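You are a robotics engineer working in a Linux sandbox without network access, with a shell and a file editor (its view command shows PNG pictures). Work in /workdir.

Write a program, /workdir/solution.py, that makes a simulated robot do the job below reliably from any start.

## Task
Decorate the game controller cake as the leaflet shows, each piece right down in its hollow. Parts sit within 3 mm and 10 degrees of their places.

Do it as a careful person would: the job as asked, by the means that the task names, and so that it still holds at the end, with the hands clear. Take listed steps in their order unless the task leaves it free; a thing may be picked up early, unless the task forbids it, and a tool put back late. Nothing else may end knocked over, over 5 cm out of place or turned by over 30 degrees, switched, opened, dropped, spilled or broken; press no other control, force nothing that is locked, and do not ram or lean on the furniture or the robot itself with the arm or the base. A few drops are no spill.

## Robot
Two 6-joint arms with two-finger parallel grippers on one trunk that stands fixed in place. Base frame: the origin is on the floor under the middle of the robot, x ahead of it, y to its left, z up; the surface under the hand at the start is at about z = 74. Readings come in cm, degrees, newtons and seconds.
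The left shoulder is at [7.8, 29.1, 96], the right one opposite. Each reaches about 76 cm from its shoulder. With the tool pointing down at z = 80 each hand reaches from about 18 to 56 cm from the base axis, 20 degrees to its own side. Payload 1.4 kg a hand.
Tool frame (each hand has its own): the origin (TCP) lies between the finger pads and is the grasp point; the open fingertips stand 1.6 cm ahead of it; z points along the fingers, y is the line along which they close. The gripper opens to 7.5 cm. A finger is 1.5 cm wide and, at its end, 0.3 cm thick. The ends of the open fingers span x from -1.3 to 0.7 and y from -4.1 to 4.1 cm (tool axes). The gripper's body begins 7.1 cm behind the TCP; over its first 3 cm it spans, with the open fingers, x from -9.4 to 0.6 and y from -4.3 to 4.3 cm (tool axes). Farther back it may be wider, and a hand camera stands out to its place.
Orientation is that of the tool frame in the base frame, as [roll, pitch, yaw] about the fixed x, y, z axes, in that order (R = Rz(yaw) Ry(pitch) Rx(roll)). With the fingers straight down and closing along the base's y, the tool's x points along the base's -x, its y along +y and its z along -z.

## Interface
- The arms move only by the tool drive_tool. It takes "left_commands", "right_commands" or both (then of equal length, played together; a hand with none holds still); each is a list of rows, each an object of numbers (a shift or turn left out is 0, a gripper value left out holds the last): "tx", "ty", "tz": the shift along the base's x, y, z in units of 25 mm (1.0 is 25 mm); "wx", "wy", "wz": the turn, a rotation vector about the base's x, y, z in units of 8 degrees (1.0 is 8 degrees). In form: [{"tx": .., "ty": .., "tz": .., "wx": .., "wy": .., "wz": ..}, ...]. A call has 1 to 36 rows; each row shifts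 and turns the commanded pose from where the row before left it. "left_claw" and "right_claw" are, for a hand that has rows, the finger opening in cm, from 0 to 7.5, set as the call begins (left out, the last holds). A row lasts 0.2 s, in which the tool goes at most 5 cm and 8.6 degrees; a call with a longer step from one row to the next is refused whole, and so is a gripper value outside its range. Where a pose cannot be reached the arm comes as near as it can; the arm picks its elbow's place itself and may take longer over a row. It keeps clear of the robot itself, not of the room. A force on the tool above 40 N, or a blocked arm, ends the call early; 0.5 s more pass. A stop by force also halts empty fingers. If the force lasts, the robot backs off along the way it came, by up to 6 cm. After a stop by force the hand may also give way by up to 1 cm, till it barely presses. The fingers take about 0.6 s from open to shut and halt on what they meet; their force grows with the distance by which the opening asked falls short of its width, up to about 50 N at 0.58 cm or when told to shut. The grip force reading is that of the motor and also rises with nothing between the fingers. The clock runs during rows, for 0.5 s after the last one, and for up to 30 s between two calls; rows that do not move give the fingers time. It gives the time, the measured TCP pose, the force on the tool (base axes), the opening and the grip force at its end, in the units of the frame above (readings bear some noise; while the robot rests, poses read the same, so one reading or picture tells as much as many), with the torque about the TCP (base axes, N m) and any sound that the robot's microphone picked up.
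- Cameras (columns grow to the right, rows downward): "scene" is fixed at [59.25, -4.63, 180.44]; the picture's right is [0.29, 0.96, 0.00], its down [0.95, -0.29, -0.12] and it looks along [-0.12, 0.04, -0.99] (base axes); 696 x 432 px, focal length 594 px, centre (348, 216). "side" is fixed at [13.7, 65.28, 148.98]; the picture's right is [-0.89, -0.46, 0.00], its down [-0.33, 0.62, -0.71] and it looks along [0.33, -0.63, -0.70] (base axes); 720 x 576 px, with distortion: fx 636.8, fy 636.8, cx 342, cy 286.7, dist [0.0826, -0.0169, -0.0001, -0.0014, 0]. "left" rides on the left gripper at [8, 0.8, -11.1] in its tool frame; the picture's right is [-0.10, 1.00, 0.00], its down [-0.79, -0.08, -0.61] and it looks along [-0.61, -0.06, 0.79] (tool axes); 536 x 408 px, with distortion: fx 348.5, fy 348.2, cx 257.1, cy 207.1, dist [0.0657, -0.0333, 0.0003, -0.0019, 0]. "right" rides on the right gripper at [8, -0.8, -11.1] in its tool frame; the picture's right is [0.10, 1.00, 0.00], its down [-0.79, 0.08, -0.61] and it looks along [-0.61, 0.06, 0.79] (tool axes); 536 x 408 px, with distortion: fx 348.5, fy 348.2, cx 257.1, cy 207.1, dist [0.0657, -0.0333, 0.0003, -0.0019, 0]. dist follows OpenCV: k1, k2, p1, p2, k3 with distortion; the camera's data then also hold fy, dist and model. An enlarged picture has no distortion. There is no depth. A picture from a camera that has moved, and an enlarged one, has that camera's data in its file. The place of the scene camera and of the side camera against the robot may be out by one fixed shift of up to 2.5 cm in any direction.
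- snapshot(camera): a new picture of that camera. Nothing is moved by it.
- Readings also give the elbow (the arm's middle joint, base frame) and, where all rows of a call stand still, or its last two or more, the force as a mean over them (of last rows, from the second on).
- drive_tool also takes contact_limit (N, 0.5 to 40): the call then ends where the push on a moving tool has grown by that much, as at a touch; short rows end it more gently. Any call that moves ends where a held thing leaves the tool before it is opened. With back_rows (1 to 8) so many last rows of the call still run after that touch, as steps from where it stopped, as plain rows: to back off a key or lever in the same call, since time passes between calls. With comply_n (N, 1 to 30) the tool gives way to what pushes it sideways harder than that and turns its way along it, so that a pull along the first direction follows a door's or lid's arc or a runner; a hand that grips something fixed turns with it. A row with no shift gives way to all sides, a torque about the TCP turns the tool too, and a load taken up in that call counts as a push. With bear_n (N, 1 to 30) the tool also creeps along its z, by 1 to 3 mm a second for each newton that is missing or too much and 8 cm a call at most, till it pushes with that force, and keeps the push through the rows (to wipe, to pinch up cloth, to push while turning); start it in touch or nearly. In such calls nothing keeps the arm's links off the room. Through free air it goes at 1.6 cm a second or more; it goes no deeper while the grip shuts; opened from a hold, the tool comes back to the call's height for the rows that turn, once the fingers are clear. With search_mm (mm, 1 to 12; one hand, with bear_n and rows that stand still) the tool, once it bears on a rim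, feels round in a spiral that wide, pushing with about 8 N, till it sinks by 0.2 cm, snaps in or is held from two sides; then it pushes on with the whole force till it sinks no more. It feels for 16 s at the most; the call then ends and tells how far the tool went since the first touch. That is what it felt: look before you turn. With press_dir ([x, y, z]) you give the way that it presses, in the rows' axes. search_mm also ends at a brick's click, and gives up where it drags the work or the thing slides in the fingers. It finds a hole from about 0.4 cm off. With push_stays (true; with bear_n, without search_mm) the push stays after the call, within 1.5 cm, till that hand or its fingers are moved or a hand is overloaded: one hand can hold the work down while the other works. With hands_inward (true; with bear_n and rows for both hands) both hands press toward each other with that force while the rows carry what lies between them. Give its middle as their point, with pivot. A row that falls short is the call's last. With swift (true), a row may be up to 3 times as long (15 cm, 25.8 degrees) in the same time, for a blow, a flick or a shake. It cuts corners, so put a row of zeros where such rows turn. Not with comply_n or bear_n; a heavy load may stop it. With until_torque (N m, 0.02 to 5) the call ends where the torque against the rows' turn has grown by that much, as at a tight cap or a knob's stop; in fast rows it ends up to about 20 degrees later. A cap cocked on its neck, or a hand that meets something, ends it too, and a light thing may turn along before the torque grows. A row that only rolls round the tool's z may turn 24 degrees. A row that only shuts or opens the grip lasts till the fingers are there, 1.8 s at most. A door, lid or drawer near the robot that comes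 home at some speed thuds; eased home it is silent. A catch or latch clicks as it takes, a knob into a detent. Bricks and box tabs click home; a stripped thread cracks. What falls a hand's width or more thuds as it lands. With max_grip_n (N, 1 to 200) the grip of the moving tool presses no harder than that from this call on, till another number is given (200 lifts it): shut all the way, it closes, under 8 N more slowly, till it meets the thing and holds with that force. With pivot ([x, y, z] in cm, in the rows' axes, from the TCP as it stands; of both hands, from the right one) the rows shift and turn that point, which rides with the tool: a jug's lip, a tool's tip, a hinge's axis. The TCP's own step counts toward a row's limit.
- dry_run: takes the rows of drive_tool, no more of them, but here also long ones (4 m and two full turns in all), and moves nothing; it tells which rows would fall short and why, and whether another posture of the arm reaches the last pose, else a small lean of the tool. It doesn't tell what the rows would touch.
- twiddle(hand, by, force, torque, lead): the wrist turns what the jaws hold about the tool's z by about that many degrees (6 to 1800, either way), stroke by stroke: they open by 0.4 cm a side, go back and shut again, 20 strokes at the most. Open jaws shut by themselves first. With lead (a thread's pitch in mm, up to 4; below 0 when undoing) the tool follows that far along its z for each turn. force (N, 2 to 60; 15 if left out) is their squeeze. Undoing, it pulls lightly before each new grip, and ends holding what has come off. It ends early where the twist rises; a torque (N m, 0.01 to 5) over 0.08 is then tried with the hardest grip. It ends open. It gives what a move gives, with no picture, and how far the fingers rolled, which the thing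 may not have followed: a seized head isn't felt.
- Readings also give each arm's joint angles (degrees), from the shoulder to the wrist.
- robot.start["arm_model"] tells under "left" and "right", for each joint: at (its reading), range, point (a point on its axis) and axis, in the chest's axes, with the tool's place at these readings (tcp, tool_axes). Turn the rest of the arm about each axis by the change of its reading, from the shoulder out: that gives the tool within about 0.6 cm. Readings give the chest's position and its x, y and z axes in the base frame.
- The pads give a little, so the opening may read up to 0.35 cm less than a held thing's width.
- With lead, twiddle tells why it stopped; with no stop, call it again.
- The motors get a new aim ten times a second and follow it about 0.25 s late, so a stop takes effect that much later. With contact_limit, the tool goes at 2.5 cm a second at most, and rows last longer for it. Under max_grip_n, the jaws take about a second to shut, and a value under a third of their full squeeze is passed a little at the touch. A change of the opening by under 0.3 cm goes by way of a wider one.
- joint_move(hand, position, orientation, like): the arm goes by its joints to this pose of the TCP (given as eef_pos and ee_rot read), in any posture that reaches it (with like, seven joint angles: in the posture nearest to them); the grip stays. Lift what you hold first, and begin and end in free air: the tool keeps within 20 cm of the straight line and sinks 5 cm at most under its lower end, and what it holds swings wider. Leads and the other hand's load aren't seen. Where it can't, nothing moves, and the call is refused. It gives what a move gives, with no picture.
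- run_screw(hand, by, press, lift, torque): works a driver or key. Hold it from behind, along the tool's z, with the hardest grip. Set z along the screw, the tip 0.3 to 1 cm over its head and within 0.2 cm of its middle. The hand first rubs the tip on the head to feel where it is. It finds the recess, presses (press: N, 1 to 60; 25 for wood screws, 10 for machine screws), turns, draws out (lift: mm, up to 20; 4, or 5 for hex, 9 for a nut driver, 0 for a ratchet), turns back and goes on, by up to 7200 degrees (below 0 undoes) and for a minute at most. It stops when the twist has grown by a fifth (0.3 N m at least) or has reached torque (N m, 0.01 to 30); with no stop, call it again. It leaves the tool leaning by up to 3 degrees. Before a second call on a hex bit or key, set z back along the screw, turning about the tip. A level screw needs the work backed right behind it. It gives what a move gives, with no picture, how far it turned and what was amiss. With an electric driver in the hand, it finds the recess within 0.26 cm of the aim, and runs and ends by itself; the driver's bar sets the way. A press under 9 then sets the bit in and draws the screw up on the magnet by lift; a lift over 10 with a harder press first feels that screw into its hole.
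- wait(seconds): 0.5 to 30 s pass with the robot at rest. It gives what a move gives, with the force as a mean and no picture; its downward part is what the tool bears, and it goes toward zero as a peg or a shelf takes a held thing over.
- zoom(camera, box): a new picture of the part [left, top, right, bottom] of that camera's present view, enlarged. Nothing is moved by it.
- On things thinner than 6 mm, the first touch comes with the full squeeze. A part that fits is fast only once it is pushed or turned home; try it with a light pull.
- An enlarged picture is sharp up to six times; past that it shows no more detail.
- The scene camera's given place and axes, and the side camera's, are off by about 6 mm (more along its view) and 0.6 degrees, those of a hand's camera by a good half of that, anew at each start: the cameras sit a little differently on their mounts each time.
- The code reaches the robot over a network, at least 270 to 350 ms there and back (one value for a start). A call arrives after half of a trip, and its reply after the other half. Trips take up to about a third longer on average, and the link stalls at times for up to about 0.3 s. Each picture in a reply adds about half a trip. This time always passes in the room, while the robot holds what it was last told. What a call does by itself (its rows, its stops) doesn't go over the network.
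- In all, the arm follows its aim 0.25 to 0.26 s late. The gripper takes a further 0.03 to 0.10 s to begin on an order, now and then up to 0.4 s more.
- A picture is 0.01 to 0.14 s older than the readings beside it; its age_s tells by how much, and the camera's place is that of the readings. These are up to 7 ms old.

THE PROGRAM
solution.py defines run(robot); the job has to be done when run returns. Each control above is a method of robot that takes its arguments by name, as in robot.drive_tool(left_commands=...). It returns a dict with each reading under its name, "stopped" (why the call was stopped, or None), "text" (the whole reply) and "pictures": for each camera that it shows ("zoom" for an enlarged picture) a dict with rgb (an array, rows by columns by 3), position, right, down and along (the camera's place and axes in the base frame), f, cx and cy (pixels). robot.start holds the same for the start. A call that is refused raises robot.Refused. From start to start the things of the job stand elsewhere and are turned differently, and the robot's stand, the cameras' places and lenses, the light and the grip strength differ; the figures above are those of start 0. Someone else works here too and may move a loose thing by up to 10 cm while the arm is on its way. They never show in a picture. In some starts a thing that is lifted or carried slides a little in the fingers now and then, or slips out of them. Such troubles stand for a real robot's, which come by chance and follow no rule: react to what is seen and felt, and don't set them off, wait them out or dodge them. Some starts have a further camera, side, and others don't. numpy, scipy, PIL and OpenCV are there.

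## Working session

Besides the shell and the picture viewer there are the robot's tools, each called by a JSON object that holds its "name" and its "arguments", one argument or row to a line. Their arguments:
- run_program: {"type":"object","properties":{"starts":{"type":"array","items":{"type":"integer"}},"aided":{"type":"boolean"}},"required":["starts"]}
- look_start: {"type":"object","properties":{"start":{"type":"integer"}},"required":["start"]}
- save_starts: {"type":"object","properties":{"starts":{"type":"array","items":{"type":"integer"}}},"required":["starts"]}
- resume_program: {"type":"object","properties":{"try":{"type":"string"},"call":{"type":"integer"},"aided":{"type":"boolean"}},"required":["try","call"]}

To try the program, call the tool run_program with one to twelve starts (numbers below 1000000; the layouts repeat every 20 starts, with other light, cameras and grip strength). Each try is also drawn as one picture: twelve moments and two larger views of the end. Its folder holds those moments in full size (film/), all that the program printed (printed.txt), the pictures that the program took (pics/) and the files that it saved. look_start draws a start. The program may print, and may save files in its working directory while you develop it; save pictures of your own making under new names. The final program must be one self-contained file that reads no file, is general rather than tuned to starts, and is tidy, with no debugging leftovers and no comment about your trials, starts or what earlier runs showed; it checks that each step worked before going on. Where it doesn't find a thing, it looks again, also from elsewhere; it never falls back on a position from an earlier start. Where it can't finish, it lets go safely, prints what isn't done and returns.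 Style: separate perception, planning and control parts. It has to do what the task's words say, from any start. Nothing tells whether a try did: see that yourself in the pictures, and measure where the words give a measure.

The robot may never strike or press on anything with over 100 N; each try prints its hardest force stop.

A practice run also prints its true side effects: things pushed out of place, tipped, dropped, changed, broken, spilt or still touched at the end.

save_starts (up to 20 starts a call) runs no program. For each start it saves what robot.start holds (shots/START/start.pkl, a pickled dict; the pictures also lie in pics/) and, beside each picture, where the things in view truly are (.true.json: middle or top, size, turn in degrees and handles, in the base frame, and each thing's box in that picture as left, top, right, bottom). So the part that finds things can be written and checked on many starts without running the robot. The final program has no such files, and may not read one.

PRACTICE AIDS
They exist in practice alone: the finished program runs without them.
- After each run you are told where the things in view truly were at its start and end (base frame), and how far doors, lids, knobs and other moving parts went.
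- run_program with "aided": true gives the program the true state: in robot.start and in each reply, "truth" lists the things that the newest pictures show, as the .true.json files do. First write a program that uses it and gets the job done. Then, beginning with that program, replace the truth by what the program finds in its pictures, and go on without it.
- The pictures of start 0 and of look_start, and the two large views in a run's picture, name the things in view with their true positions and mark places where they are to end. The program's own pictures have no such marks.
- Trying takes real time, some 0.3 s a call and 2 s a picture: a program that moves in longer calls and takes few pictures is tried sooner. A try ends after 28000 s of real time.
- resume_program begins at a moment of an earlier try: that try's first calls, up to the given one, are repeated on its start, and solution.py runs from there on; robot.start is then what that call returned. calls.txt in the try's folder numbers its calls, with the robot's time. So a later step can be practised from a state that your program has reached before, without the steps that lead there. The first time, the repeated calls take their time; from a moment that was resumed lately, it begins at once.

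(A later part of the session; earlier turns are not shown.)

```bash
cd /workdir && cat src/a_*.py src/b_*.py
```

```text
import copy
import itertools
from dataclasses import dataclass, field, replace
from functools import cache, cached_property

import cv2
import numpy as np
from scipy import ndimage
from scipy.linalg import block_diag
from scipy.optimize import least_squares
from scipy.spatial.transform import Rotation

# =====================================================================================================================
# Geometry. Lengths are in cm, angles in radians, poses are 4 x 4 matrices.
# =====================================================================================================================

DEG = np.pi / 180
EX, EY, EZ = np.eye(3)
SHOULDER = 1  # the number of the first pitch joint


def unit(v):
    v = np.asarray(v, float)
    return v / np.maximum(np.linalg.norm(v, axis=-1, keepdims=True), 1e-12)


def turn(vector):
    """Rotation matrix (or matrices) of a rotation vector (or vectors)."""
    return Rotation.from_rotvec(np.asarray(vector, float)).as_matrix()


def turn_vector(matrix):
    return Rotation.from_matrix(matrix).as_rotvec()


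def about(axis, angle):
    """Rotations about the x, y or z axis (0, 1 or 2) by an array of angles."""
    c, s = np.cos(angle), np.sin(angle)
    i, j = (axis + 1) % 3, (axis + 2) % 3
    matrix = np.zeros(np.shape(angle) + (3, 3))
    matrix[..., axis, axis] = 1
    matrix[..., i, i], matrix[..., i, j], matrix[..., j, i], matrix[..., j, j] = c, -s, s, c
    return matrix


def pose(rotation=np.eye(3), position=np.zeros(3)):
    rotation, position = np.asarray(rotation, float), np.asarray(position, float)
    matrix = np.zeros(np.broadcast_shapes(rotation.shape[:-2], position.shape[:-1]) + (4, 4))
    matrix[..., :3, :3], matrix[..., :3, 3], matrix[..., 3, 3] = rotation, position, 1
    return matrix


def inverse(matrix):
    rotation = np.swapaxes(matrix[..., :3, :3], -1, -2)
    return pose(rotation, -(rotation @ matrix[..., :3, 3:])[..., 0])


def carry(matrix, points):
    """The points of a frame, seen from outside it."""
    return np.asarray(points, float) @ np.swapaxes(matrix[..., :3, :3], -1, -2) + matrix[..., None, :3, 3]


def shifted(matrix, shift):
    return pose(matrix[..., :3, :3], matrix[..., :3, 3] + shift)


def nudged(matrix, step):
    """The pose shifted by step[:3] and turned about its own origin by step[3:], both in outer axes."""
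    return pose(turn(step[3:]) @ matrix[:3, :3], matrix[:3, 3] + step[:3])


def difference(to, start):
    """The step that nudges the pose `start` to the pose `to`."""
    return np.r_[to[:3, 3] - start[:3, 3], turn_vector(to[:3, :3] @ start[:3, :3].T)]


def angle_between(a, b):
    return np.arccos(np.clip(np.sum(unit(a) * unit(b), -1), -1, 1))


def wrapped(angle):
    return (angle + np.pi) % (2 * np.pi) - np.pi


class Kinematics:
    """Closed-form kinematics of one arm.

    Its six angles are the swing, three pitches, the side lean and the roll; all are signed alike for both arms.
    """

    DOWN = np.diag([-1.0, 1.0, -1.0])
    MOVING = [0, 1, 3, 4, 5, 6]

    def __init__(self, model, chest):
        points, axes = np.array(model["point"])[self.MOVING], np.array(model["axis"])[self.MOVING]
        tool = np.array(model["tool_axes"]).T
        out = np.cross(axes[1], EZ)
        along = np.linalg.lstsq(np.c_[axes[4], -axes[5]], points[5] - points[4], rcond=None)[0][0]
        wrist = points[4] + along * axes[4]
        links = [points[2] - points[1], points[3] - points[2], wrist - points[3]]
        self.base = np.r_[points[0, :2], points[1, 2]] + chest
        self.offset = (points[1] - points[0]) @ out
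        self.lengths = np.linalg.norm(links, axis=1)
        self.tcp = tool.T @ (model["tcp"] - wrist)
        self.sign = np.sign([axes[0, 2], 1, 1, 1, axes[4] @ np.cross(links[2], axes[1]), -axes[5] @ tool[:, 2]])
        self.zero = np.array([0, 0, 0, 0, 90, 0])
        at = self.from_readings(model["at"])
        self.crank = at[1] + at[2] - np.arctan2(links[1] @ out, links[1][2])
        ends = [self.from_readings(end) for end in np.array(model["range"]).T]
        self.low, self.high = np.min(ends, 0), np.max(ends, 0)

    def from_readings(self, degrees):
        return self.sign * (np.array(degrees)[self.MOVING] - self.zero) * DEG

    def to_readings(self, q):
        return np.insert(self.sign * q / DEG + self.zero, 2, 0)

    def joints(self, q):
        """Places of the shoulder, the elbow, the wrist's pitch joint and the wrist's centre: (..., 4, 3)."""
        out = np.stack([np.cos(q[..., 0]), np.sin(q[..., 0]), 0 * q[..., 0]], -1)
        pitches = np.cumsum(q[..., 1:4], -1) - [0, self.crank, 0]
        links = self.lengths[:, None] * (np.sin(pitches)[..., None] * out[..., None, :] + np.cos(pitches)[..., None] * EZ)
        shoulder = (self.base + self.offset * out)[..., None, :]
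        return np.concatenate([shoulder, shoulder + np.cumsum(links, -2)], -2)

    def forward(self, q):
        q = np.asarray(q, float)
        rotation = (about(2, q[..., 0]) @ about(1, q[..., 1:4].sum(-1) - np.pi) @ about(0, q[..., 4])
                    @ about(2, q[..., 5]) @ self.DOWN)
        return pose(rotation, self.joints(q)[..., 3, :] + rotation @ self.tcp)

    def solve(self, tool):
        """Elbow-up angles for tool poses; NaN where the arm is too short."""
        wrist = tool[..., :3, 3] - tool[..., :3, :3] @ self.tcp - self.base
        swing = np.arctan2(wrist[..., 1], wrist[..., 0])
        m = about(2, -swing) @ tool[..., :3, :3] @ self.DOWN
        pitch = np.arctan2(m[..., 0, 2], m[..., 2, 2]) + np.pi
        lean, roll = -np.arcsin(np.clip(m[..., 1, 2], -1, 1)), np.arctan2(m[..., 1, 0], m[..., 1, 1])
        a, b, c = self.lengths
        out = np.hypot(wrist[..., 0], wrist[..., 1]) - self.offset - c * np.sin(pitch)
        up = wrist[..., 2] - c * np.cos(pitch)
        cosine = (out ** 2 + up ** 2 - a * a - b * b) / (2 * a * b)
        bend = np.arccos(np.where(np.abs(cosine) <= 1, cosine, np.nan))
        shoulder = np.arctan2(out, up) - np.arctan2(b * np.sin(bend), a + b * np.cos(bend))
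        elbow = bend + self.crank
        return np.stack([swing, shoulder, elbow, pitch - shoulder - elbow, lean, roll], -1)

    def room(self, q):
        """How far each angle is from the nearer end of its range; the elbow's range ends where it is straight."""
        low = np.maximum(self.low, np.where(np.arange(6) == 2, self.crank + 18 * DEG, -np.inf))
        return np.nan_to_num(np.minimum(q - low, self.high - q), nan=-1.0)

# =====================================================================================================================
# Shapes of the pieces, the cake and the gripper, and what the leaflet asks for.
# =====================================================================================================================


def revolved(profile):
    """Points of a round body about the z axis, from (radius, height) pairs."""
    angles = np.linspace(0, 2 * np.pi, 32, endpoint=False)
    return np.array([(r * np.cos(a), r * np.sin(a), z) for r, z in profile for a in angles])


def rounded_box(size, radius):
    signs = np.array(list(itertools.product((-1, 1), repeat=3)))
    ways = unit(list(itertools.product((0, 1), repeat=3))[1:])
    return (signs[:, None] * (np.array(size) / 2 - radius + radius * ways)).reshape(-1, 3)


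def yaws(count):
    return about(2, np.arange(count) * 2 * np.pi / count)


@dataclass
class Pinch:
    """Two opposite faces, or lines, at which fingers can hold a shape; they lie along x and z of the frame."""

    frame: np.ndarray
    width: float
    half: tuple  # half their size along x and z
    cost: float = 0.0


@dataclass(eq=False)
class Shape:
    """A union of convex parts about its middle, with z up when it stands as it should."""

    parts: list
    alike: np.ndarray = field(default_factory=lambda: yaws(1))  # turns that leave it looking the same
    rests: tuple = ()  # its axes that point up when it lies still on a level surface, the upright one first
    pinches: tuple = ()
    round: bool = False

    def __post_init__(self):
        self.points = np.vstack(self.parts)
        self.size = np.ptp(self.points, axis=0)
        self.radius = np.linalg.norm(self.points, axis=1).max()

    def area(self):
        """About how large its main colour shows from any side."""
        return 1.1 * np.prod(np.ptp(self.parts[0] if self.round else self.points, axis=0)) ** (2 / 3)

    def drop(self, rotation):
        """How far its lowest point is under its middle."""
        return -(rotation[..., 2, :] @ self.points.T).min(-1)


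OVER = about(0, np.pi)
BUTTON = Shape([revolved([(0.87, -0.95), (0.995, -0.79), (0.995, 0.66), (0.76, 0.9), (0, 0.96)])], yaws(36), (EZ, EX, -EZ),
               (Pinch(pose(position=-0.07 * EZ), 2.0, (0, 0.72)),), True)
BAR = Shape([rounded_box((2.6, 1.2, 1.8), 0.15)], np.r_[yaws(2), yaws(2) @ OVER], (EZ, EY, EX),
            (Pinch(pose(), 1.2, (1.15, 0.75)), Pinch(pose(about(2, 90 * DEG)), 2.6, (0.45, 0.75))))
CROSS = Shape([rounded_box((5, 1.7, 1.8), 0.15), rounded_box((1.7, 5, 1.8), 0.15)], np.r_[yaws(4), yaws(4) @ OVER],
              (EZ, EX, unit([1, 1, 0])), (Pinch(pose(), 5.0, (0.7, 0.75)), Pinch(pose(position=1.7 * EX), 1.7, (0.65, 0.75), 2)))
STICK = Shape([revolved([(1.6, 1.2), (1.6, 2.08), (1.3, 2.3), (0, 2.45)]),
               revolved([(0.62, -2.45), (0.7, -2.37), (0.7, 1.2)])], yaws(36), (EZ, unit([0.97, 0, 0.24]), -EZ),
              (Pinch(pose(position=1.64 * EZ), 3.2, (0, 0.44)), Pinch(pose(position=-0.6 * EZ), 1.4, (0, 1.7), 0.5)), True)
BOARD = Shape([rounded_box((17, 19, 1), 0.2)])
HOLDER = Shape([rounded_box((11, 3, 1.8), 0.05)])
HOLDER_ON_BOARD = pose(position=(0, 5, 1.4))


@dataclass(eq=False)
class Thing:
    name: str
    shape: Shape
    colours: tuple  # for each part of the shape, the names of the colours that it may show
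    pose: np.ndarray = None
    sure: bool = False  # whether the pose is from a close look, with nothing having happened since

    def parts(self):
        return [carry(self.pose, part) for part in self.shape.parts]


@dataclass(eq=False)
class Hollow:
    """A hollow in the cake's frame: x along the cake toward the buttons, y away from the grips, z = 0 at the top."""

    piece: str
    place: tuple
    depth: float
    rim: np.ndarray  # counterclockwise, about the place

    def seat(self):
        """The pose of its piece when that is right down in it."""
        return pose(position=(*self.place, PIECES[self.piece][0].size[2] / 2 - self.depth))

    def rim_points(self):
        return np.c_[self.rim + self.place, np.zeros(len(self.rim))]


def ring(radius):
    return revolved([(radius, 0)])[:, :2]


def quarters(corners):
    return np.vstack([np.array(corners) @ rotation[:2, :2].T for rotation in yaws(4)])


PIECES = {"cross": (CROSS, ("black", "black")), "bar": (BAR, ("white",)), "stick": (STICK, ("brown", "tan")),
          **{colour + " button": (BUTTON, (colour,)) for colour in ("orange", "pink", "green", "yellow", "red")}}
SLOT = np.array([(1.38, -0.68), (1.38, 0.68), (-1.38, 0.68), (-1.38, -0.68)])
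STEPS = [
    [Hollow("cross", (-8.8, 2.5), 0.6, quarters([(2.58, -0.93), (2.58, 0.93), (0.93, 0.93)]))],
    [Hollow("bar", (x, 3.7), 0.6, SLOT) for x in (-2, 2)],
    [Hollow(colour + " button", place, 0.6, ring(1.08)) for colour, place in
     (("orange", (6.3, 2.5)), ("pink", (8.8, 5)), ("green", (11.3, 2.5)), ("yellow", (8.8, 0)))],
    [Hollow("stick", (x, -2.3), 2.0, ring(0.78)) for x in (-4, 4)],
]
HOLLOWS = [hollow for step in STEPS for hollow in step]

TABLE_LEVEL, CAKE_HEIGHT, TRAY_HEIGHT = 74.0, 6.0, 0.9
CAKE_HALF = np.array([(0, -5.7), (6.5, -6), (7.8, -6.4), (9.9, -8.2), (11.2, -8.5), (12.7, -8.2), (13.8, -7), (14.2, -4.3),
                      (13.6, 2.9), (12.6, 5.7), (11.4, 7), (9.5, 7.9), (7.5, 7.95), (3.5, 6.9)])
CAKE_TOP = np.c_[np.r_[CAKE_HALF, CAKE_HALF[:0:-1] * [-1, 1]], np.zeros(2 * len(CAKE_HALF) - 1)]
CAKE_BODY = np.r_[CAKE_TOP, CAKE_TOP * 1.05 - (CAKE_HEIGHT - TRAY_HEIGHT) * EZ]
TRAY = rounded_box((32, 21, TRAY_HEIGHT), 0) + (TRAY_HEIGHT / 2 - CAKE_HEIGHT) * EZ

# Sections of a finger from the tip back: z, the two ends in x, and its thickness at these two ends.
FINGER = np.array([(1.6, 0.55, -0.6, 0.25, 0.25), (-1.4, 0.6, -3.4, 0.8, 0.8), (-3.5, 0.6, -5.35, 1.75, 1.2),
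                   (-4.5, 0.6, -6.85, 2.15, 1.5), (-5.2, 0.6, -9.3, 2.45, 1.5), (-7.4, 0.6, -9.3, 2.7, 2.7)])


def finger_parts(opening):
    sections = [np.array([(near, 0, z), (far, 0, z), (near, thick, z), (far, thin, z)]) + opening / 2 * EY
                for z, near, far, thick, thin in FINGER]
    return [np.r_[a, b] * [1, side, 1] for a, b in zip(sections, sections[1:]) for side in (-1, 1)]


def gripper_parts(opening):
    """Convex parts of the gripper in the tool's frame: the fingers, the body and the wrist."""
    body = rounded_box((10, 2 * max(4.3, opening / 2 + 2.7), 4.4), 0) + [-4.4, 0, -7.9]
    wrist = rounded_box((10, 7, 12), 1.5) + [-6, 0, -16]
    return finger_parts(opening) + [body, wrist]


def lattice(xs, ys, zs):
    return np.array(list(itertools.product(xs, ys, zs)), float)


def finger_section(z):
    """The two ends of a finger in x, and its thickness there, at these depths."""
    return [np.interp(-z, -FINGER[:, 0], column) for column in FINGER[:, 1:].T]


def gripper_surface():
    """Points all over the shut gripper and its camera, from the fingertips back, and the way each moves on opening."""
    z = np.array([1.6, 1.1, 0.4, -0.5, -1.4, -2.4, -3.5, -4.8])
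    near, far, thick, thin = finger_section(z)
    lines = [(near, thick), (far, thin), (near, 0 * z), (far, 0 * z)]
    finger = np.stack([np.c_[x, y + 1e-6, z] * [1, side, 1] for x, y in lines for side in (-1, 1)], 1).reshape(-1, 3)
    moving = np.r_[finger, lattice((0.6, -4.4, -9.4), (-2.7, 2.7), (-6.5,))]
    fixed = np.r_[lattice(np.linspace(0.6, -9.4, 4), np.linspace(-4.3, 4.3, 4), (-5.7,)),
                  lattice((1.5, -10), (-3, 3), (-10, -16)), lattice((5,), (-1.5, 1.5), (-13,)), CAMERA_BOX]
    return np.r_[moving, fixed], np.r_[np.sign(moving) * EY, 0 * fixed]


def gripper_points(openings, count=None):
    points, ways = GRIPPER_SURFACE
    return points[:count] + np.asarray(openings)[..., None, None] / 2 * ways[:count]


CAMERA_BOX = lattice((-1.1, 1.1), (-1.9, 1.9), (-1.1, 1.1)) @ about(1, 37 * DEG) + [8.65, 0, -11.9]
GRIPPER_SURFACE, TIP_POINTS = gripper_surface(), 24
# Balls that hold the hand, in the tool's frame, and the radius of those that hold the links.
HAND_BALLS = np.array([(-1, 0, -1.5, 4.5), (-4.4, 0, -7, 7), (-3, 0, -14, 7), (8, 0, -12.5, 3.2)])
LINK_RADIUS = 5.5
BEAM = lattice((0, 18), (-46, 46), (76, 87.5))  # on which the arms stand, with a margin
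```

```bash
cd /workdir && cat src/c_*.py src/d_*.py
```

```text
# =====================================================================================================================
# Perception, first part: pictures, colours, and fitting shapes to edges.
# =====================================================================================================================

# Mean and spread of log(red / green), log(blue / green) and log(brightness), all relative to the table's wood.
COLOURS = {
    "wood": ((0.0, 0.0, 0.0), (0.05, 0.07, 0.35)),
    "tan": ((0.05, -0.22, -0.25), (0.06, 0.08, 0.4)),
    "purple": ((0.06, 0.87, -0.15), (0.07, 0.14, 0.45)),
    "teal": ((-0.42, 0.39, -0.1), (0.07, 0.08, 0.4)),
    "blue": ((-0.65, 0.72, -0.5), (0.1, 0.1, 0.4)),
    "white": ((-0.13, 0.26, 0.05), (0.06, 0.08, 0.38)),
    "black": ((-0.16, 0.36, -1.15), (0.07, 0.09, 0.3)),
    "brown": ((0.13, 0.14, -0.85), (0.1, 0.08, 0.3)),
    "pink": ((0.42, 0.53, -0.1), (0.12, 0.1, 0.4)),
    "red": ((1.0, 0.32, -0.6), (0.17, 0.14, 0.4)),
    "orange": ((0.52, -0.62, -0.4), (0.13, 0.22, 0.4)),
    "yellow": ((0.01, -0.85, -0.2), (0.1, 0.22, 0.4)),
    "green": ((-0.72, -0.38, -0.6), (0.16, 0.2, 0.4)),
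}
WOOD_TINT = np.array([0.18, -0.39])


def sampled(image, pixels):
    """The image at fractional pixels, given as an array of rows by columns by two."""
    pixels = np.clip(pixels, -1e3, 1e4).astype(np.float32)
    return cv2.remap(image, pixels[..., 0], pixels[..., 1], cv2.INTER_LINEAR, borderMode=cv2.BORDER_REPLICATE)


def blurred(image, sigma):
    return cv2.GaussianBlur(image.astype(np.float32), (0, 0), sigma)


def disc(radius):
    return cv2.getStructuringElement(cv2.MORPH_ELLIPSE, (2 * int(round(radius)) + 1,) * 2)


def fill(canvas, corners, value=1):
    cv2.fillPoly(canvas, [np.int32(np.clip(corners, -5e3, 5e3) * 8)], value, shift=3)


def hull(points):
    """Indices of the corners of the convex hull of 2-d points, counterclockwise with y up."""
    return cv2.convexHull(np.float32(points), returnPoints=False)[:, 0]


class View:
    """A picture without distortion, with the place of its camera and what the own gripper covers of it."""

    def __init__(self, picture, body, posture, opening, other_arm=()):
        self.image = picture["rgb"].astype(np.float32)
        self.focal, self.centre = picture["f"], np.array([picture["cx"], picture["cy"]]) - 0.5
        self.size = np.array(self.image.shape[1::-1])
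        self.body, self.posture, self.opening, self.other_arm = body, posture, opening, other_arm
        self.update()

    def update(self):
        """Takes up what is now known of the arm and its camera."""
        self.tool = self.body.tool(self.posture)
        self.pose = self.tool @ self.body.mount
        self.gripper = self.mask([carry(self.tool, part) for part in gripper_parts(self.opening)[:-1]], 0.06)
        self.covered = self.gripper | self.mask(self.other_arm, 0.15)
        self.tint = self.body.tint
        self.__dict__.pop("features", None)
        self.__dict__.pop("shares", None)

    def anchored(self, seen, true):
        """The same view with its camera moved so that a thing which it shows at one pose stands at the other."""
        view = copy.copy(self)
        view.pose, view.tool = true @ inverse(seen) @ self.pose, true @ inverse(seen) @ self.tool
        return view

    def project(self, points):
        inner = (points - self.pose[:3, 3]) @ self.pose[:3, :3]
        return inner[..., :2] / np.maximum(inner[..., 2:], 0.5) * self.focal + self.centre

    def rays(self, pixels):
        flat = (np.asarray(pixels) - self.centre) / self.focal
        return unit(np.concatenate([flat, np.ones_like(flat[..., :1])], -1) @ self.pose[:3, :3].T)

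    def on_level(self, pixels, height):
        rays = self.rays(pixels)
        return self.pose[:3, 3] + rays * (height - self.pose[2, 3]) / np.minimum(rays[..., 2:], -0.02)

    def scale(self, point):
        """Pixels to the cm at a point."""
        return self.focal / np.maximum((point - self.pose[:3, 3]) @ self.pose[:3, 2], 3)

    def shows(self, pixels, hidden):
        inside = np.all((pixels >= 1) & (pixels <= self.size - 2), -1)
        whole = np.clip(np.rint(pixels), 0, self.size - 1).astype(int)
        return inside & ~hidden[whole[..., 1], whole[..., 0]]

    def mask(self, parts, margin=0.0):
        canvas = np.zeros(self.size[::-1], np.uint8)
        for part in parts:
            if np.all((part - self.pose[:3, 3]) @ self.pose[:3, 2] < 1):
                continue
            pixels = self.project(part)
            corners = np.clip(pixels[hull(pixels)], -5e3, 5e3)
            fill(canvas, corners)
            width = int(2 * margin * self.scale(part.mean(0)))
            if width:
                cv2.polylines(canvas, [np.int32(corners)], True, 1, min(width, 200))
        return canvas > 0

    @cached_property
    def features(self):
        smooth = blurred(self.image, 1.0) + 6
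        light = smooth.mean(-1)
        usual = np.clip(np.percentile(light[~self.gripper | self.gripper.all()], 60), 60, 150)
        logs = np.log(smooth)
        return np.stack([logs[..., 0] - logs[..., 1] - self.tint[0], logs[..., 2] - logs[..., 1] - self.tint[1],
                         np.log(light / usual)], -1).astype(np.float32)

    @cached_property
    def shares(self):
        """For each colour, how likely each pixel is to have it."""
        odds = {}
        for name, (mean, spread) in COLOURS.items():
            distance = (((self.features - np.float32(mean)) / np.float32(spread)) ** 2).sum(-1)
            odds[name] = (1 + distance / 6) ** -4.5 / np.float32(np.prod(spread) ** 0.5)
        total = sum(odds.values())
        return {name: odd / total for name, odd in odds.items()}

    def share(self, names):
        return sum(self.shares[name] for name in names.split())

    def wood_tint(self):
        return self.tint + np.median(self.features[(self.shares["wood"] > 0.5) & ~self.gripper, :2], 0)


@dataclass
class Edges:
    """Points of a model, in its own frame, and where along their normals a picture shows them."""

    view: View
    points: np.ndarray
    pixels: np.ndarray
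    normals: np.ndarray
    found: np.ndarray  # between 0 and 1

    def misses(self, place):
        return np.sum((self.view.project(carry(place, self.points)) - self.pixels) * self.normals, 1)

    def slopes(self, place):
        """How each miss changes with a nudge of the place."""
        view, points = self.view, carry(place, self.points)
        inner = (points - view.pose[:3, 3]) @ view.pose[:3, :3]
        depth = -np.sum(self.normals * inner[:, :2], 1) / inner[:, 2]
        push = view.focal / inner[:, 2:] * np.c_[self.normals, depth] @ view.pose[:3, :3].T
        return np.c_[push, np.cross(points - place[:3, 3], push)]

    def support(self, place, tolerance=1.5):
        return self.found * np.exp(-0.5 * (self.misses(place) / tolerance) ** 2)


def firmness(shift, turning, axes=np.eye(3)):
    """Information matrix of a pose that is known to these spreads along and about the given axes."""
    both = np.kron(np.eye(2), axes)
    return both @ np.diag(1 / np.r_[shift * np.ones(3), turning * np.ones(3)] ** 2) @ both.T


def settle(place, edges, tolerance, prior, firm, drifts, drift_firms):
    """Robust least squares: the place that fits the edges and the prior, where each view may be shifted a little.

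    Returns the place and the views' shifts.
    """
    for _ in range(3):
        normal = block_diag(firm, *drift_firms)
        pull = normal @ np.r_[difference(place, prior), np.ravel(drifts)]
        for index, (edge, drift) in enumerate(zip(edges, drifts)):
            misses, slopes = edge.misses(shifted(place, drift)), edge.slopes(shifted(place, drift))
            weights = edge.found / (1 + (misses / tolerance) ** 2) ** 2 / tolerance ** 2 / 3
            rows = np.zeros((len(misses), len(pull)))
            rows[:, :6], rows[:, 6 + 3 * index:9 + 3 * index] = slopes, slopes[:, :3]
            normal += rows.T @ (rows * weights[:, None])
            pull += rows.T @ (weights * misses)
        step = -np.linalg.solve(normal, pull)
        place, drifts = nudged(place, step[:6]), drifts + step[6:].reshape(-1, 3)
    return place, drifts


def along_border(corners, pixels, spacing):
    """Evenly spaced points on a closed polygon, and its normals there in the picture, which point out of it."""
    sides = np.roll(pixels, -1, 0) - pixels
    lengths = np.linalg.norm(sides, axis=1)
    ends = np.cumsum(lengths)
    at = np.linspace(0, ends[-1], int(np.clip(ends[-1] / spacing, 16, 160)), endpoint=False)
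    side = np.minimum(np.searchsorted(ends, at, "right"), len(ends) - 1)
    part = 1 - (ends[side] - at) / np.maximum(lengths[side], 1e-9)
    sense = np.sign(np.sum(pixels[:, 0] * sides[:, 1] - pixels[:, 1] * sides[:, 0]))
    points = corners[side] + part[:, None] * (np.roll(corners, -1, 0) - corners)[side]
    return points, sense * unit(sides[side, ::-1] * [1, -1])


def best_peaks(strength, score, offsets):
    """In each row, the offset of the peak of `strength` that scores best, to a part of a pixel, and that score."""
    peaks = (strength[:, 1:-1] >= strength[:, :-2]) & (strength[:, 1:-1] > strength[:, 2:])
    scores = score[:, 1:-1] * peaks
    rows, best = np.arange(len(score)), scores.argmax(1) + 1
    before, at, after = (strength[rows, best + k] for k in (-1, 0, 1))
    part = np.clip(0.5 * (before - after) / np.minimum(before - 2 * at + after, -1e-6), -0.5, 0.5)
    return offsets[best] + part, scores.max(1)


def best_shift(image, pixels, normals, reach):
    """The shift in the picture that lays a border on the steepest outward fall of the image."""
    step = max(1.0, reach / 12)
    smooth = blurred(image, 0.8 * step)
    shifts = np.stack(np.meshgrid(*[np.arange(-reach, reach + 0.1, step)] * 2), -1).reshape(-1, 1, 2)
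    across = (step + 1) * normals
    fall = (sampled(smooth, pixels + shifts - across) - sampled(smooth, pixels + shifts + across)).sum(1)
    return shifts[np.argmax(fall * (1 - 0.1 * np.sum(shifts[:, 0] ** 2, 1) / reach ** 2)), 0]


def slid(view, place, shift):
    """The place moved across the view so that its picture shifts by so many pixels."""
    return shifted(place, view.pose[:3, :2] @ shift / view.scale(place[:3, 3]))


def silhouette(view, shape, place):
    """Points of the shape on its outline in the view, their normals in the picture, and the part of each."""
    polygons = []
    for part in shape.parts:
        pixels = view.project(carry(place, part))
        corners = hull(pixels)
        polygons.append((part[corners], pixels[corners]))
    found = []
    for index, (corners, pixels) in enumerate(polygons):
        points, normals = along_border(corners, pixels, 3)
        keep = np.ones(len(points), bool)
        for _, other in polygons[:index] + polygons[index + 1:]:
            outward = unit((np.roll(other, -1, 0) - other)[:, ::-1] * [1, -1])
            keep &= (view.project(carry(place, points)) @ outward.T - np.sum(other * outward, 1)).max(1) > 1
        found.append((points[keep], normals[keep], np.full(keep.sum(), index)))
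    return [np.concatenate(column) for column in zip(*found)]


@dataclass
class Sight:
    """A view of a thing: what is hidden in it, how far its camera may be off, and the level that it is sunk to."""

    view: View
    hidden: np.ndarray
    doubt: float = 0.001
    depth_doubt: float = 0.0
    floor: float = -np.inf

    def firmness(self, point):
        along = self.depth_doubt * unit(point - self.view.pose[:3, 3])
        return np.linalg.inv(self.doubt ** 2 * np.eye(3) + np.outer(along, along))


def outline_edges(sight, thing, place, reach):
    """Edges near the thing's outline that have its colour inside and, unless the background shares it, another outside."""
    view, hidden = sight.view, sight.hidden
    points, normals, parts = silhouette(view, thing.shape, place)
    pixels = view.project(carry(place, points))
    keep = view.shows(pixels, hidden) & view.shows(pixels + 3 * normals, hidden) & (carry(place, points)[:, 2] > sight.floor)
    if not keep.any():
        return Edges(view, points[keep], pixels[keep], normals[keep], np.zeros(0))
    points, normals, parts, pixels = points[keep], normals[keep], parts[keep], pixels[keep]
    offsets = np.arange(-int(reach) - 6, int(reach) + 7.0)
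    grid = pixels[:, None] + offsets[:, None] * normals[:, None]
    colour = sampled(view.image, grid)
    strength = np.linalg.norm(ndimage.gaussian_filter1d(colour, 1.2, 1, order=1), axis=2)
    beyond = pixels[:, None] + view.scale(place[:3, 3]) * np.array([0.6, 0.9, 1.2])[:, None] * normals[:, None]
    own, behind = (np.array([sampled(view.share(names), at) for names in thing.colours])[parts, np.arange(len(parts))]
                   for at in (grid, beyond))
    own, behind = ndimage.uniform_filter1d(own, 3, 1), np.median(behind, 1, keepdims=True)
    contrast = strength / (strength + 0.02 * colour.mean(-1) + 0.3)
    score = contrast * (0.15 + np.roll(own, 3, 1)) * (1.1 - np.roll(own, -4, 1) * (1 - 0.55 * behind))
    score *= view.shows(grid, hidden) * (np.abs(offsets) <= reach) * (1 - 0.4 * (offsets / reach) ** 2)
    offset, best = best_peaks(strength, score, offsets)
    return Edges(view, points, pixels + offset[:, None] * normals, normals, np.clip((best - 0.08) / 0.3, 0, 1))


@dataclass
class Fit:
    place: np.ndarray
    support: float  # the part of the visible outline that lies on edges
    seen: int  # points of the outline that are visible
    drifts: np.ndarray = None  # for each sight, how far from the place it shows the thing
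    supports: list = None  # for each sight


def fit_thing(thing, start, sights, firm, reach=0.4, prior=None, drifts=None):
    """Moves a thing from `start` till its outline lies on the edges in all the sights."""
    place, drifts = start, np.zeros((len(sights), 3)) if drifts is None else drifts
    scales = [sight.view.scale(start[:3, 3]) for sight in sights]
    for part in (1, 1, 0.5, 0.25, 0.12, 0):
        reaches = [max(3.0, part * reach * scale) for scale in scales]
        edges = [outline_edges(sight, thing, shifted(place, drift), pixels)
                 for sight, drift, pixels in zip(sights, drifts, reaches)]
        place, drifts = settle(place, edges, max(reaches) / 2.5, start if prior is None else prior, firm, drifts,
                               [sight.firmness(start[:3, 3]) for sight in sights])
    supports = [edge.support(shifted(place, drift)) for edge, drift in zip(edges, drifts)]
    seen = sum(map(len, supports))
    return Fit(place, sum(map(np.sum, supports)) / (seen + 5), seen, drifts, [row.sum() / (len(row) + 5) for row in supports])


def rim_samples(view, cake, hidden):
    """Visible points on the rims of the hollows, and their normals in the picture."""
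    borders = [along_border(rim, view.project(carry(cake, rim)), 2.5) for rim in map(Hollow.rim_points, HOLLOWS)]
    points, normals = (np.concatenate(column) for column in zip(*borders))
    pixels = view.project(carry(cake, points))
    keep = view.shows(pixels, hidden) & view.shows(pixels + 3 * normals, hidden) & view.shows(pixels - 3 * normals, hidden)
    return points[keep], pixels[keep], normals[keep]


def rim_edges(view, cake, hidden, reach):
    """Edges near the rims at which the blue rises to that of the icing."""
    points, pixels, normals = rim_samples(view, cake, hidden)
    if not len(points):
        return Edges(view, points, pixels, normals, np.zeros(0))
    offsets = np.arange(-int(reach) - 5, int(reach) + 6.0)
    grid = pixels[:, None] + offsets[:, None] * normals[:, None]
    blue = sampled(view.image, grid)[..., 2]
    rise = ndimage.gaussian_filter1d(blue, 1.0, 1, order=1)
    icing = np.percentile(blue[:, -3], 70)
    bright = np.clip(4 * np.roll(blue, -4, 1) / icing - 2.4, 0, 1) * np.roll(sampled(view.shares["purple"], grid), -4, 1)
    score = np.maximum(rise, 0) / (np.abs(rise) + 0.02 * icing) * bright
    score *= view.shows(grid, hidden) * (np.abs(offsets) <= reach) * (1 - 0.3 * (offsets / reach) ** 2)
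    offset, best = best_peaks(rise, score, offsets)
    return Edges(view, points, pixels + offset[:, None] * normals, normals, np.clip((best - 0.2) / 0.3, 0, 1))


def icing_share(view):
    """How likely each pixel is to show the cake's lit top."""
    blue, purple = blurred(view.image[..., 2], 0.7), view.shares["purple"]
    if (purple > 0.5).sum() < 50:
        return 0 * purple
    return purple * np.clip(4 * blue / np.percentile(blue[purple > 0.5], 70) - 2.4, 0, 1)


def fit_cake(view, start, hidden, firm, reach):
    """Fits the rims of the hollows, which are expected within `reach` cm of their places at `start`.

    Returns the fit and the information matrix that the edges give it.
    """
    points, pixels, normals = rim_samples(view, start, hidden)
    if len(points) < 12:
        return Fit(start, 0.0, 0), np.zeros((6, 6))
    scale = view.scale(carry(start, points).mean(0))
    cake = slid(view, start, best_shift(-icing_share(view), pixels, normals, reach * scale))
    for part in (1, 1, 0.6, 0.35, 0.2, 0):
        pixels = max(2.5, part * min(reach / 2, 0.8) * scale)
        edges = rim_edges(view, cake, hidden, pixels)
        cake, _ = settle(cake, [edges], pixels / 2.5, start, firm, np.zeros((1, 3)), [1e6 * np.eye(3)])
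    support, slopes = edges.support(cake, 1.0), edges.slopes(cake)
    return Fit(cake, support.sum() / (len(support) + 5), len(support)), slopes.T @ (slopes * support[:, None]) / 3

# =====================================================================================================================
# Perception, second part: where the cake is, and where the hands and their cameras truly are.
# =====================================================================================================================


def camera_pose(picture):
    left, _, right = np.linalg.svd(np.c_[picture["right"], picture["down"], picture["along"]])
    return pose(left @ right, picture["position"])


def read_pose(readings, side):
    rotation = Rotation.from_euler("xyz", readings[side + "_ee_rot"], degrees=True)
    return pose(rotation.as_matrix(), readings[side + "_eef_pos"])


class Body:
    """What is known of one arm and its camera beyond their readings.

    A posture is the six angles as read, followed by the side (-1 to 1) to which each joint's slack is taken up.
    The errors are six joint offsets, the slack of swing and roll, the sag of the three pitch joints, a shift of the
    arm's base, and a shift and turn of the tool.
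    """

    SPREAD = np.r_[[2.5 * DEG] * 6, [0.1 * DEG] * 2, [0.4 * DEG] * 3, [0.3] * 3, [0.1] * 3, [0.3 * DEG] * 3]
    USUAL = np.r_[[0] * 6, 0.17 * DEG, 0.13 * DEG, [0] * 12]

    def __init__(self, side, start):
        self.kinematics = Kinematics(start["arm_model"][side], np.array(start["chest position"]))
        self.given_mount = inverse(read_pose(start, side)) @ camera_pose(start["pictures"][side])
        self.mount, self.tint, self.errors = self.given_mount, WOOD_TINT, self.USUAL

    @staticmethod
    def offsets(angles, errors):
        levers = np.sin(np.cumsum(angles[..., 1:4], -1))
        sag = errors[8:11] * (np.cumsum(levers[..., ::-1], -1)[..., ::-1] - [1.8, 1.4, 0.5])
        return errors[:6] + np.concatenate([0 * sag[..., :1], sag, 0 * sag[..., :2]], -1)

    def slack(self, errors=None):
        errors = self.errors if errors is None else errors
        return np.r_[errors[6], 0, 0, 0, 0, errors[7]]

    def tool(self, posture, errors=None):
        """The tool's true pose at a posture, or at bare angles."""
        errors = self.errors if errors is None else errors
        angles = posture[..., :6] + self.offsets(posture[..., :6], errors)
        if posture.shape[-1] > 6:
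            angles = angles - posture[..., 6:] * self.slack(errors)
        return shifted(self.kinematics.forward(angles), errors[11:14]) @ pose(turn(errors[17:]), errors[14:17])

    def angles(self, tool):
        """The angles at which the tool truly has this pose."""
        errors = self.errors
        angles = self.kinematics.solve(shifted(tool @ inverse(pose(turn(errors[17:]), errors[14:17])), -errors[11:14]))
        return angles - self.offsets(angles - self.offsets(angles - errors[:6], errors), errors)

    def fit_mount(self, view):
        """Finds the camera's place on the gripper from the outline of the open fingers. Returns the support."""
        fingers = Thing("fingers", Shape(finger_parts(view.opening)[:4]), ("black brown white",) * 4)
        hidden = view.mask([carry(view.tool, part) for part in gripper_parts(view.opening)[4:-1]], 0.6)
        firm = firmness(0.5, 0.3 * DEG)
        starts = [shifted(view.tool, view.pose[:3, 1:3] @ way) for way in itertools.product((-0.5, 0, 0.5), repeat=2)]
        fit = max((fit_thing(fingers, start, [Sight(view, hidden)], firm, 0.4, view.tool) for start in starts),
                  key=lambda fit: fit.support)
        if fit.support > 0.5:
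            self.mount = inverse(fit.place) @ view.pose
        return fit.support


def find_cake(view, level, hidden):
    """Searches a whole view for the cake, whose top is at about this level. Returns its fit and information."""
    cell, corner = 0.4, np.array([10, -70])
    plan = corner + cell * np.stack(np.meshgrid(np.arange(200), np.arange(350)), -1)
    pixels = view.project(np.dstack([plan, np.full(plan.shape[:2], level)]))
    icing = np.float32((sampled(icing_share(view), pixels) - 0.4) * view.shows(pixels, hidden))
    matches = []
    for rotation in yaws(60):
        top = np.zeros((101, 101), np.uint8)
        fill(top, (CAKE_TOP @ rotation.T)[:, :2] / cell + 50)
        pattern = np.float32(1.5 * top - 0.5 * cv2.dilate(top, disc(4)))
        for hollow in HOLLOWS:
            fill(pattern, (hollow.rim_points() @ rotation.T)[:, :2] / cell + 50, -4)
        scores = cv2.filter2D(icing, -1, pattern, borderType=cv2.BORDER_CONSTANT)
        matches.append((scores.max(), pose(rotation, np.r_[plan.reshape(-1, 2)[scores.argmax()], level])))
    matches.sort(key=lambda match: -match[0])
    starts = [shifted(place, way * (place[:3, 3] - view.pose[:3, 3])) for _, place in matches[:4] for way in (-0.06, 0, 0.06)]
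    return max((fit_cake(view, start, hidden, firmness(3, 4 * DEG), 2) for start in starts),
               key=lambda found: found[0].support ** 2 * found[0].seen)


def calibrate(bodies, sightings, cake):
    """Adjusts the errors of the arms, and the cake's level pose, to all sightings of the cake. Returns that pose.

    A sighting is a view, the cake's pose in its camera's frame, and the information matrix of that in outer axes.
    """
    floor = np.linalg.inv(firmness(0.07, 0.12 * DEG))
    groups = []
    for body in bodies:
        own = [sighting for sighting in sightings if sighting[0].body is body]
        spreads = [np.linalg.inv(information + firmness(5, 10 * DEG)) + floor for _, _, information in own]
        groups.append((np.array([view.posture for view, _, _ in own]), np.array([seen for _, seen, _ in own]),
                       np.array([np.linalg.inv(np.linalg.cholesky(spread)) for spread in spreads])))

    def unpack(values):
        errors = Body.USUAL + values[4:].reshape(len(bodies), -1) * Body.SPREAD
        return pose(about(2, np.arctan2(cake[1, 0], cake[0, 0]) + values[3] * DEG), cake[:3, 3] + values[:3]), errors

    def residuals(values):
        place, errors = unpack(values)
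        rows = [values[4:], values[:4] / 50]
        for body, own_errors, (postures, seen, whitening) in zip(bodies, errors, groups):
            if len(postures):
                places = body.tool(postures, own_errors) @ body.mount @ seen
                misses = np.c_[places[:, :3, 3] - place[:3, 3], turn_vector(places[:, :3, :3] @ place[:3, :3].T)]
                rows.append((whitening @ misses[..., None]).ravel())
        return np.concatenate(rows)

    values = least_squares(residuals, np.zeros(4 + len(bodies) * len(Body.SPREAD)), loss="soft_l1", f_scale=2).x
    place, errors = unpack(values)
    for body, own_errors in zip(bodies, errors):
        body.errors = own_errors
    return place
```

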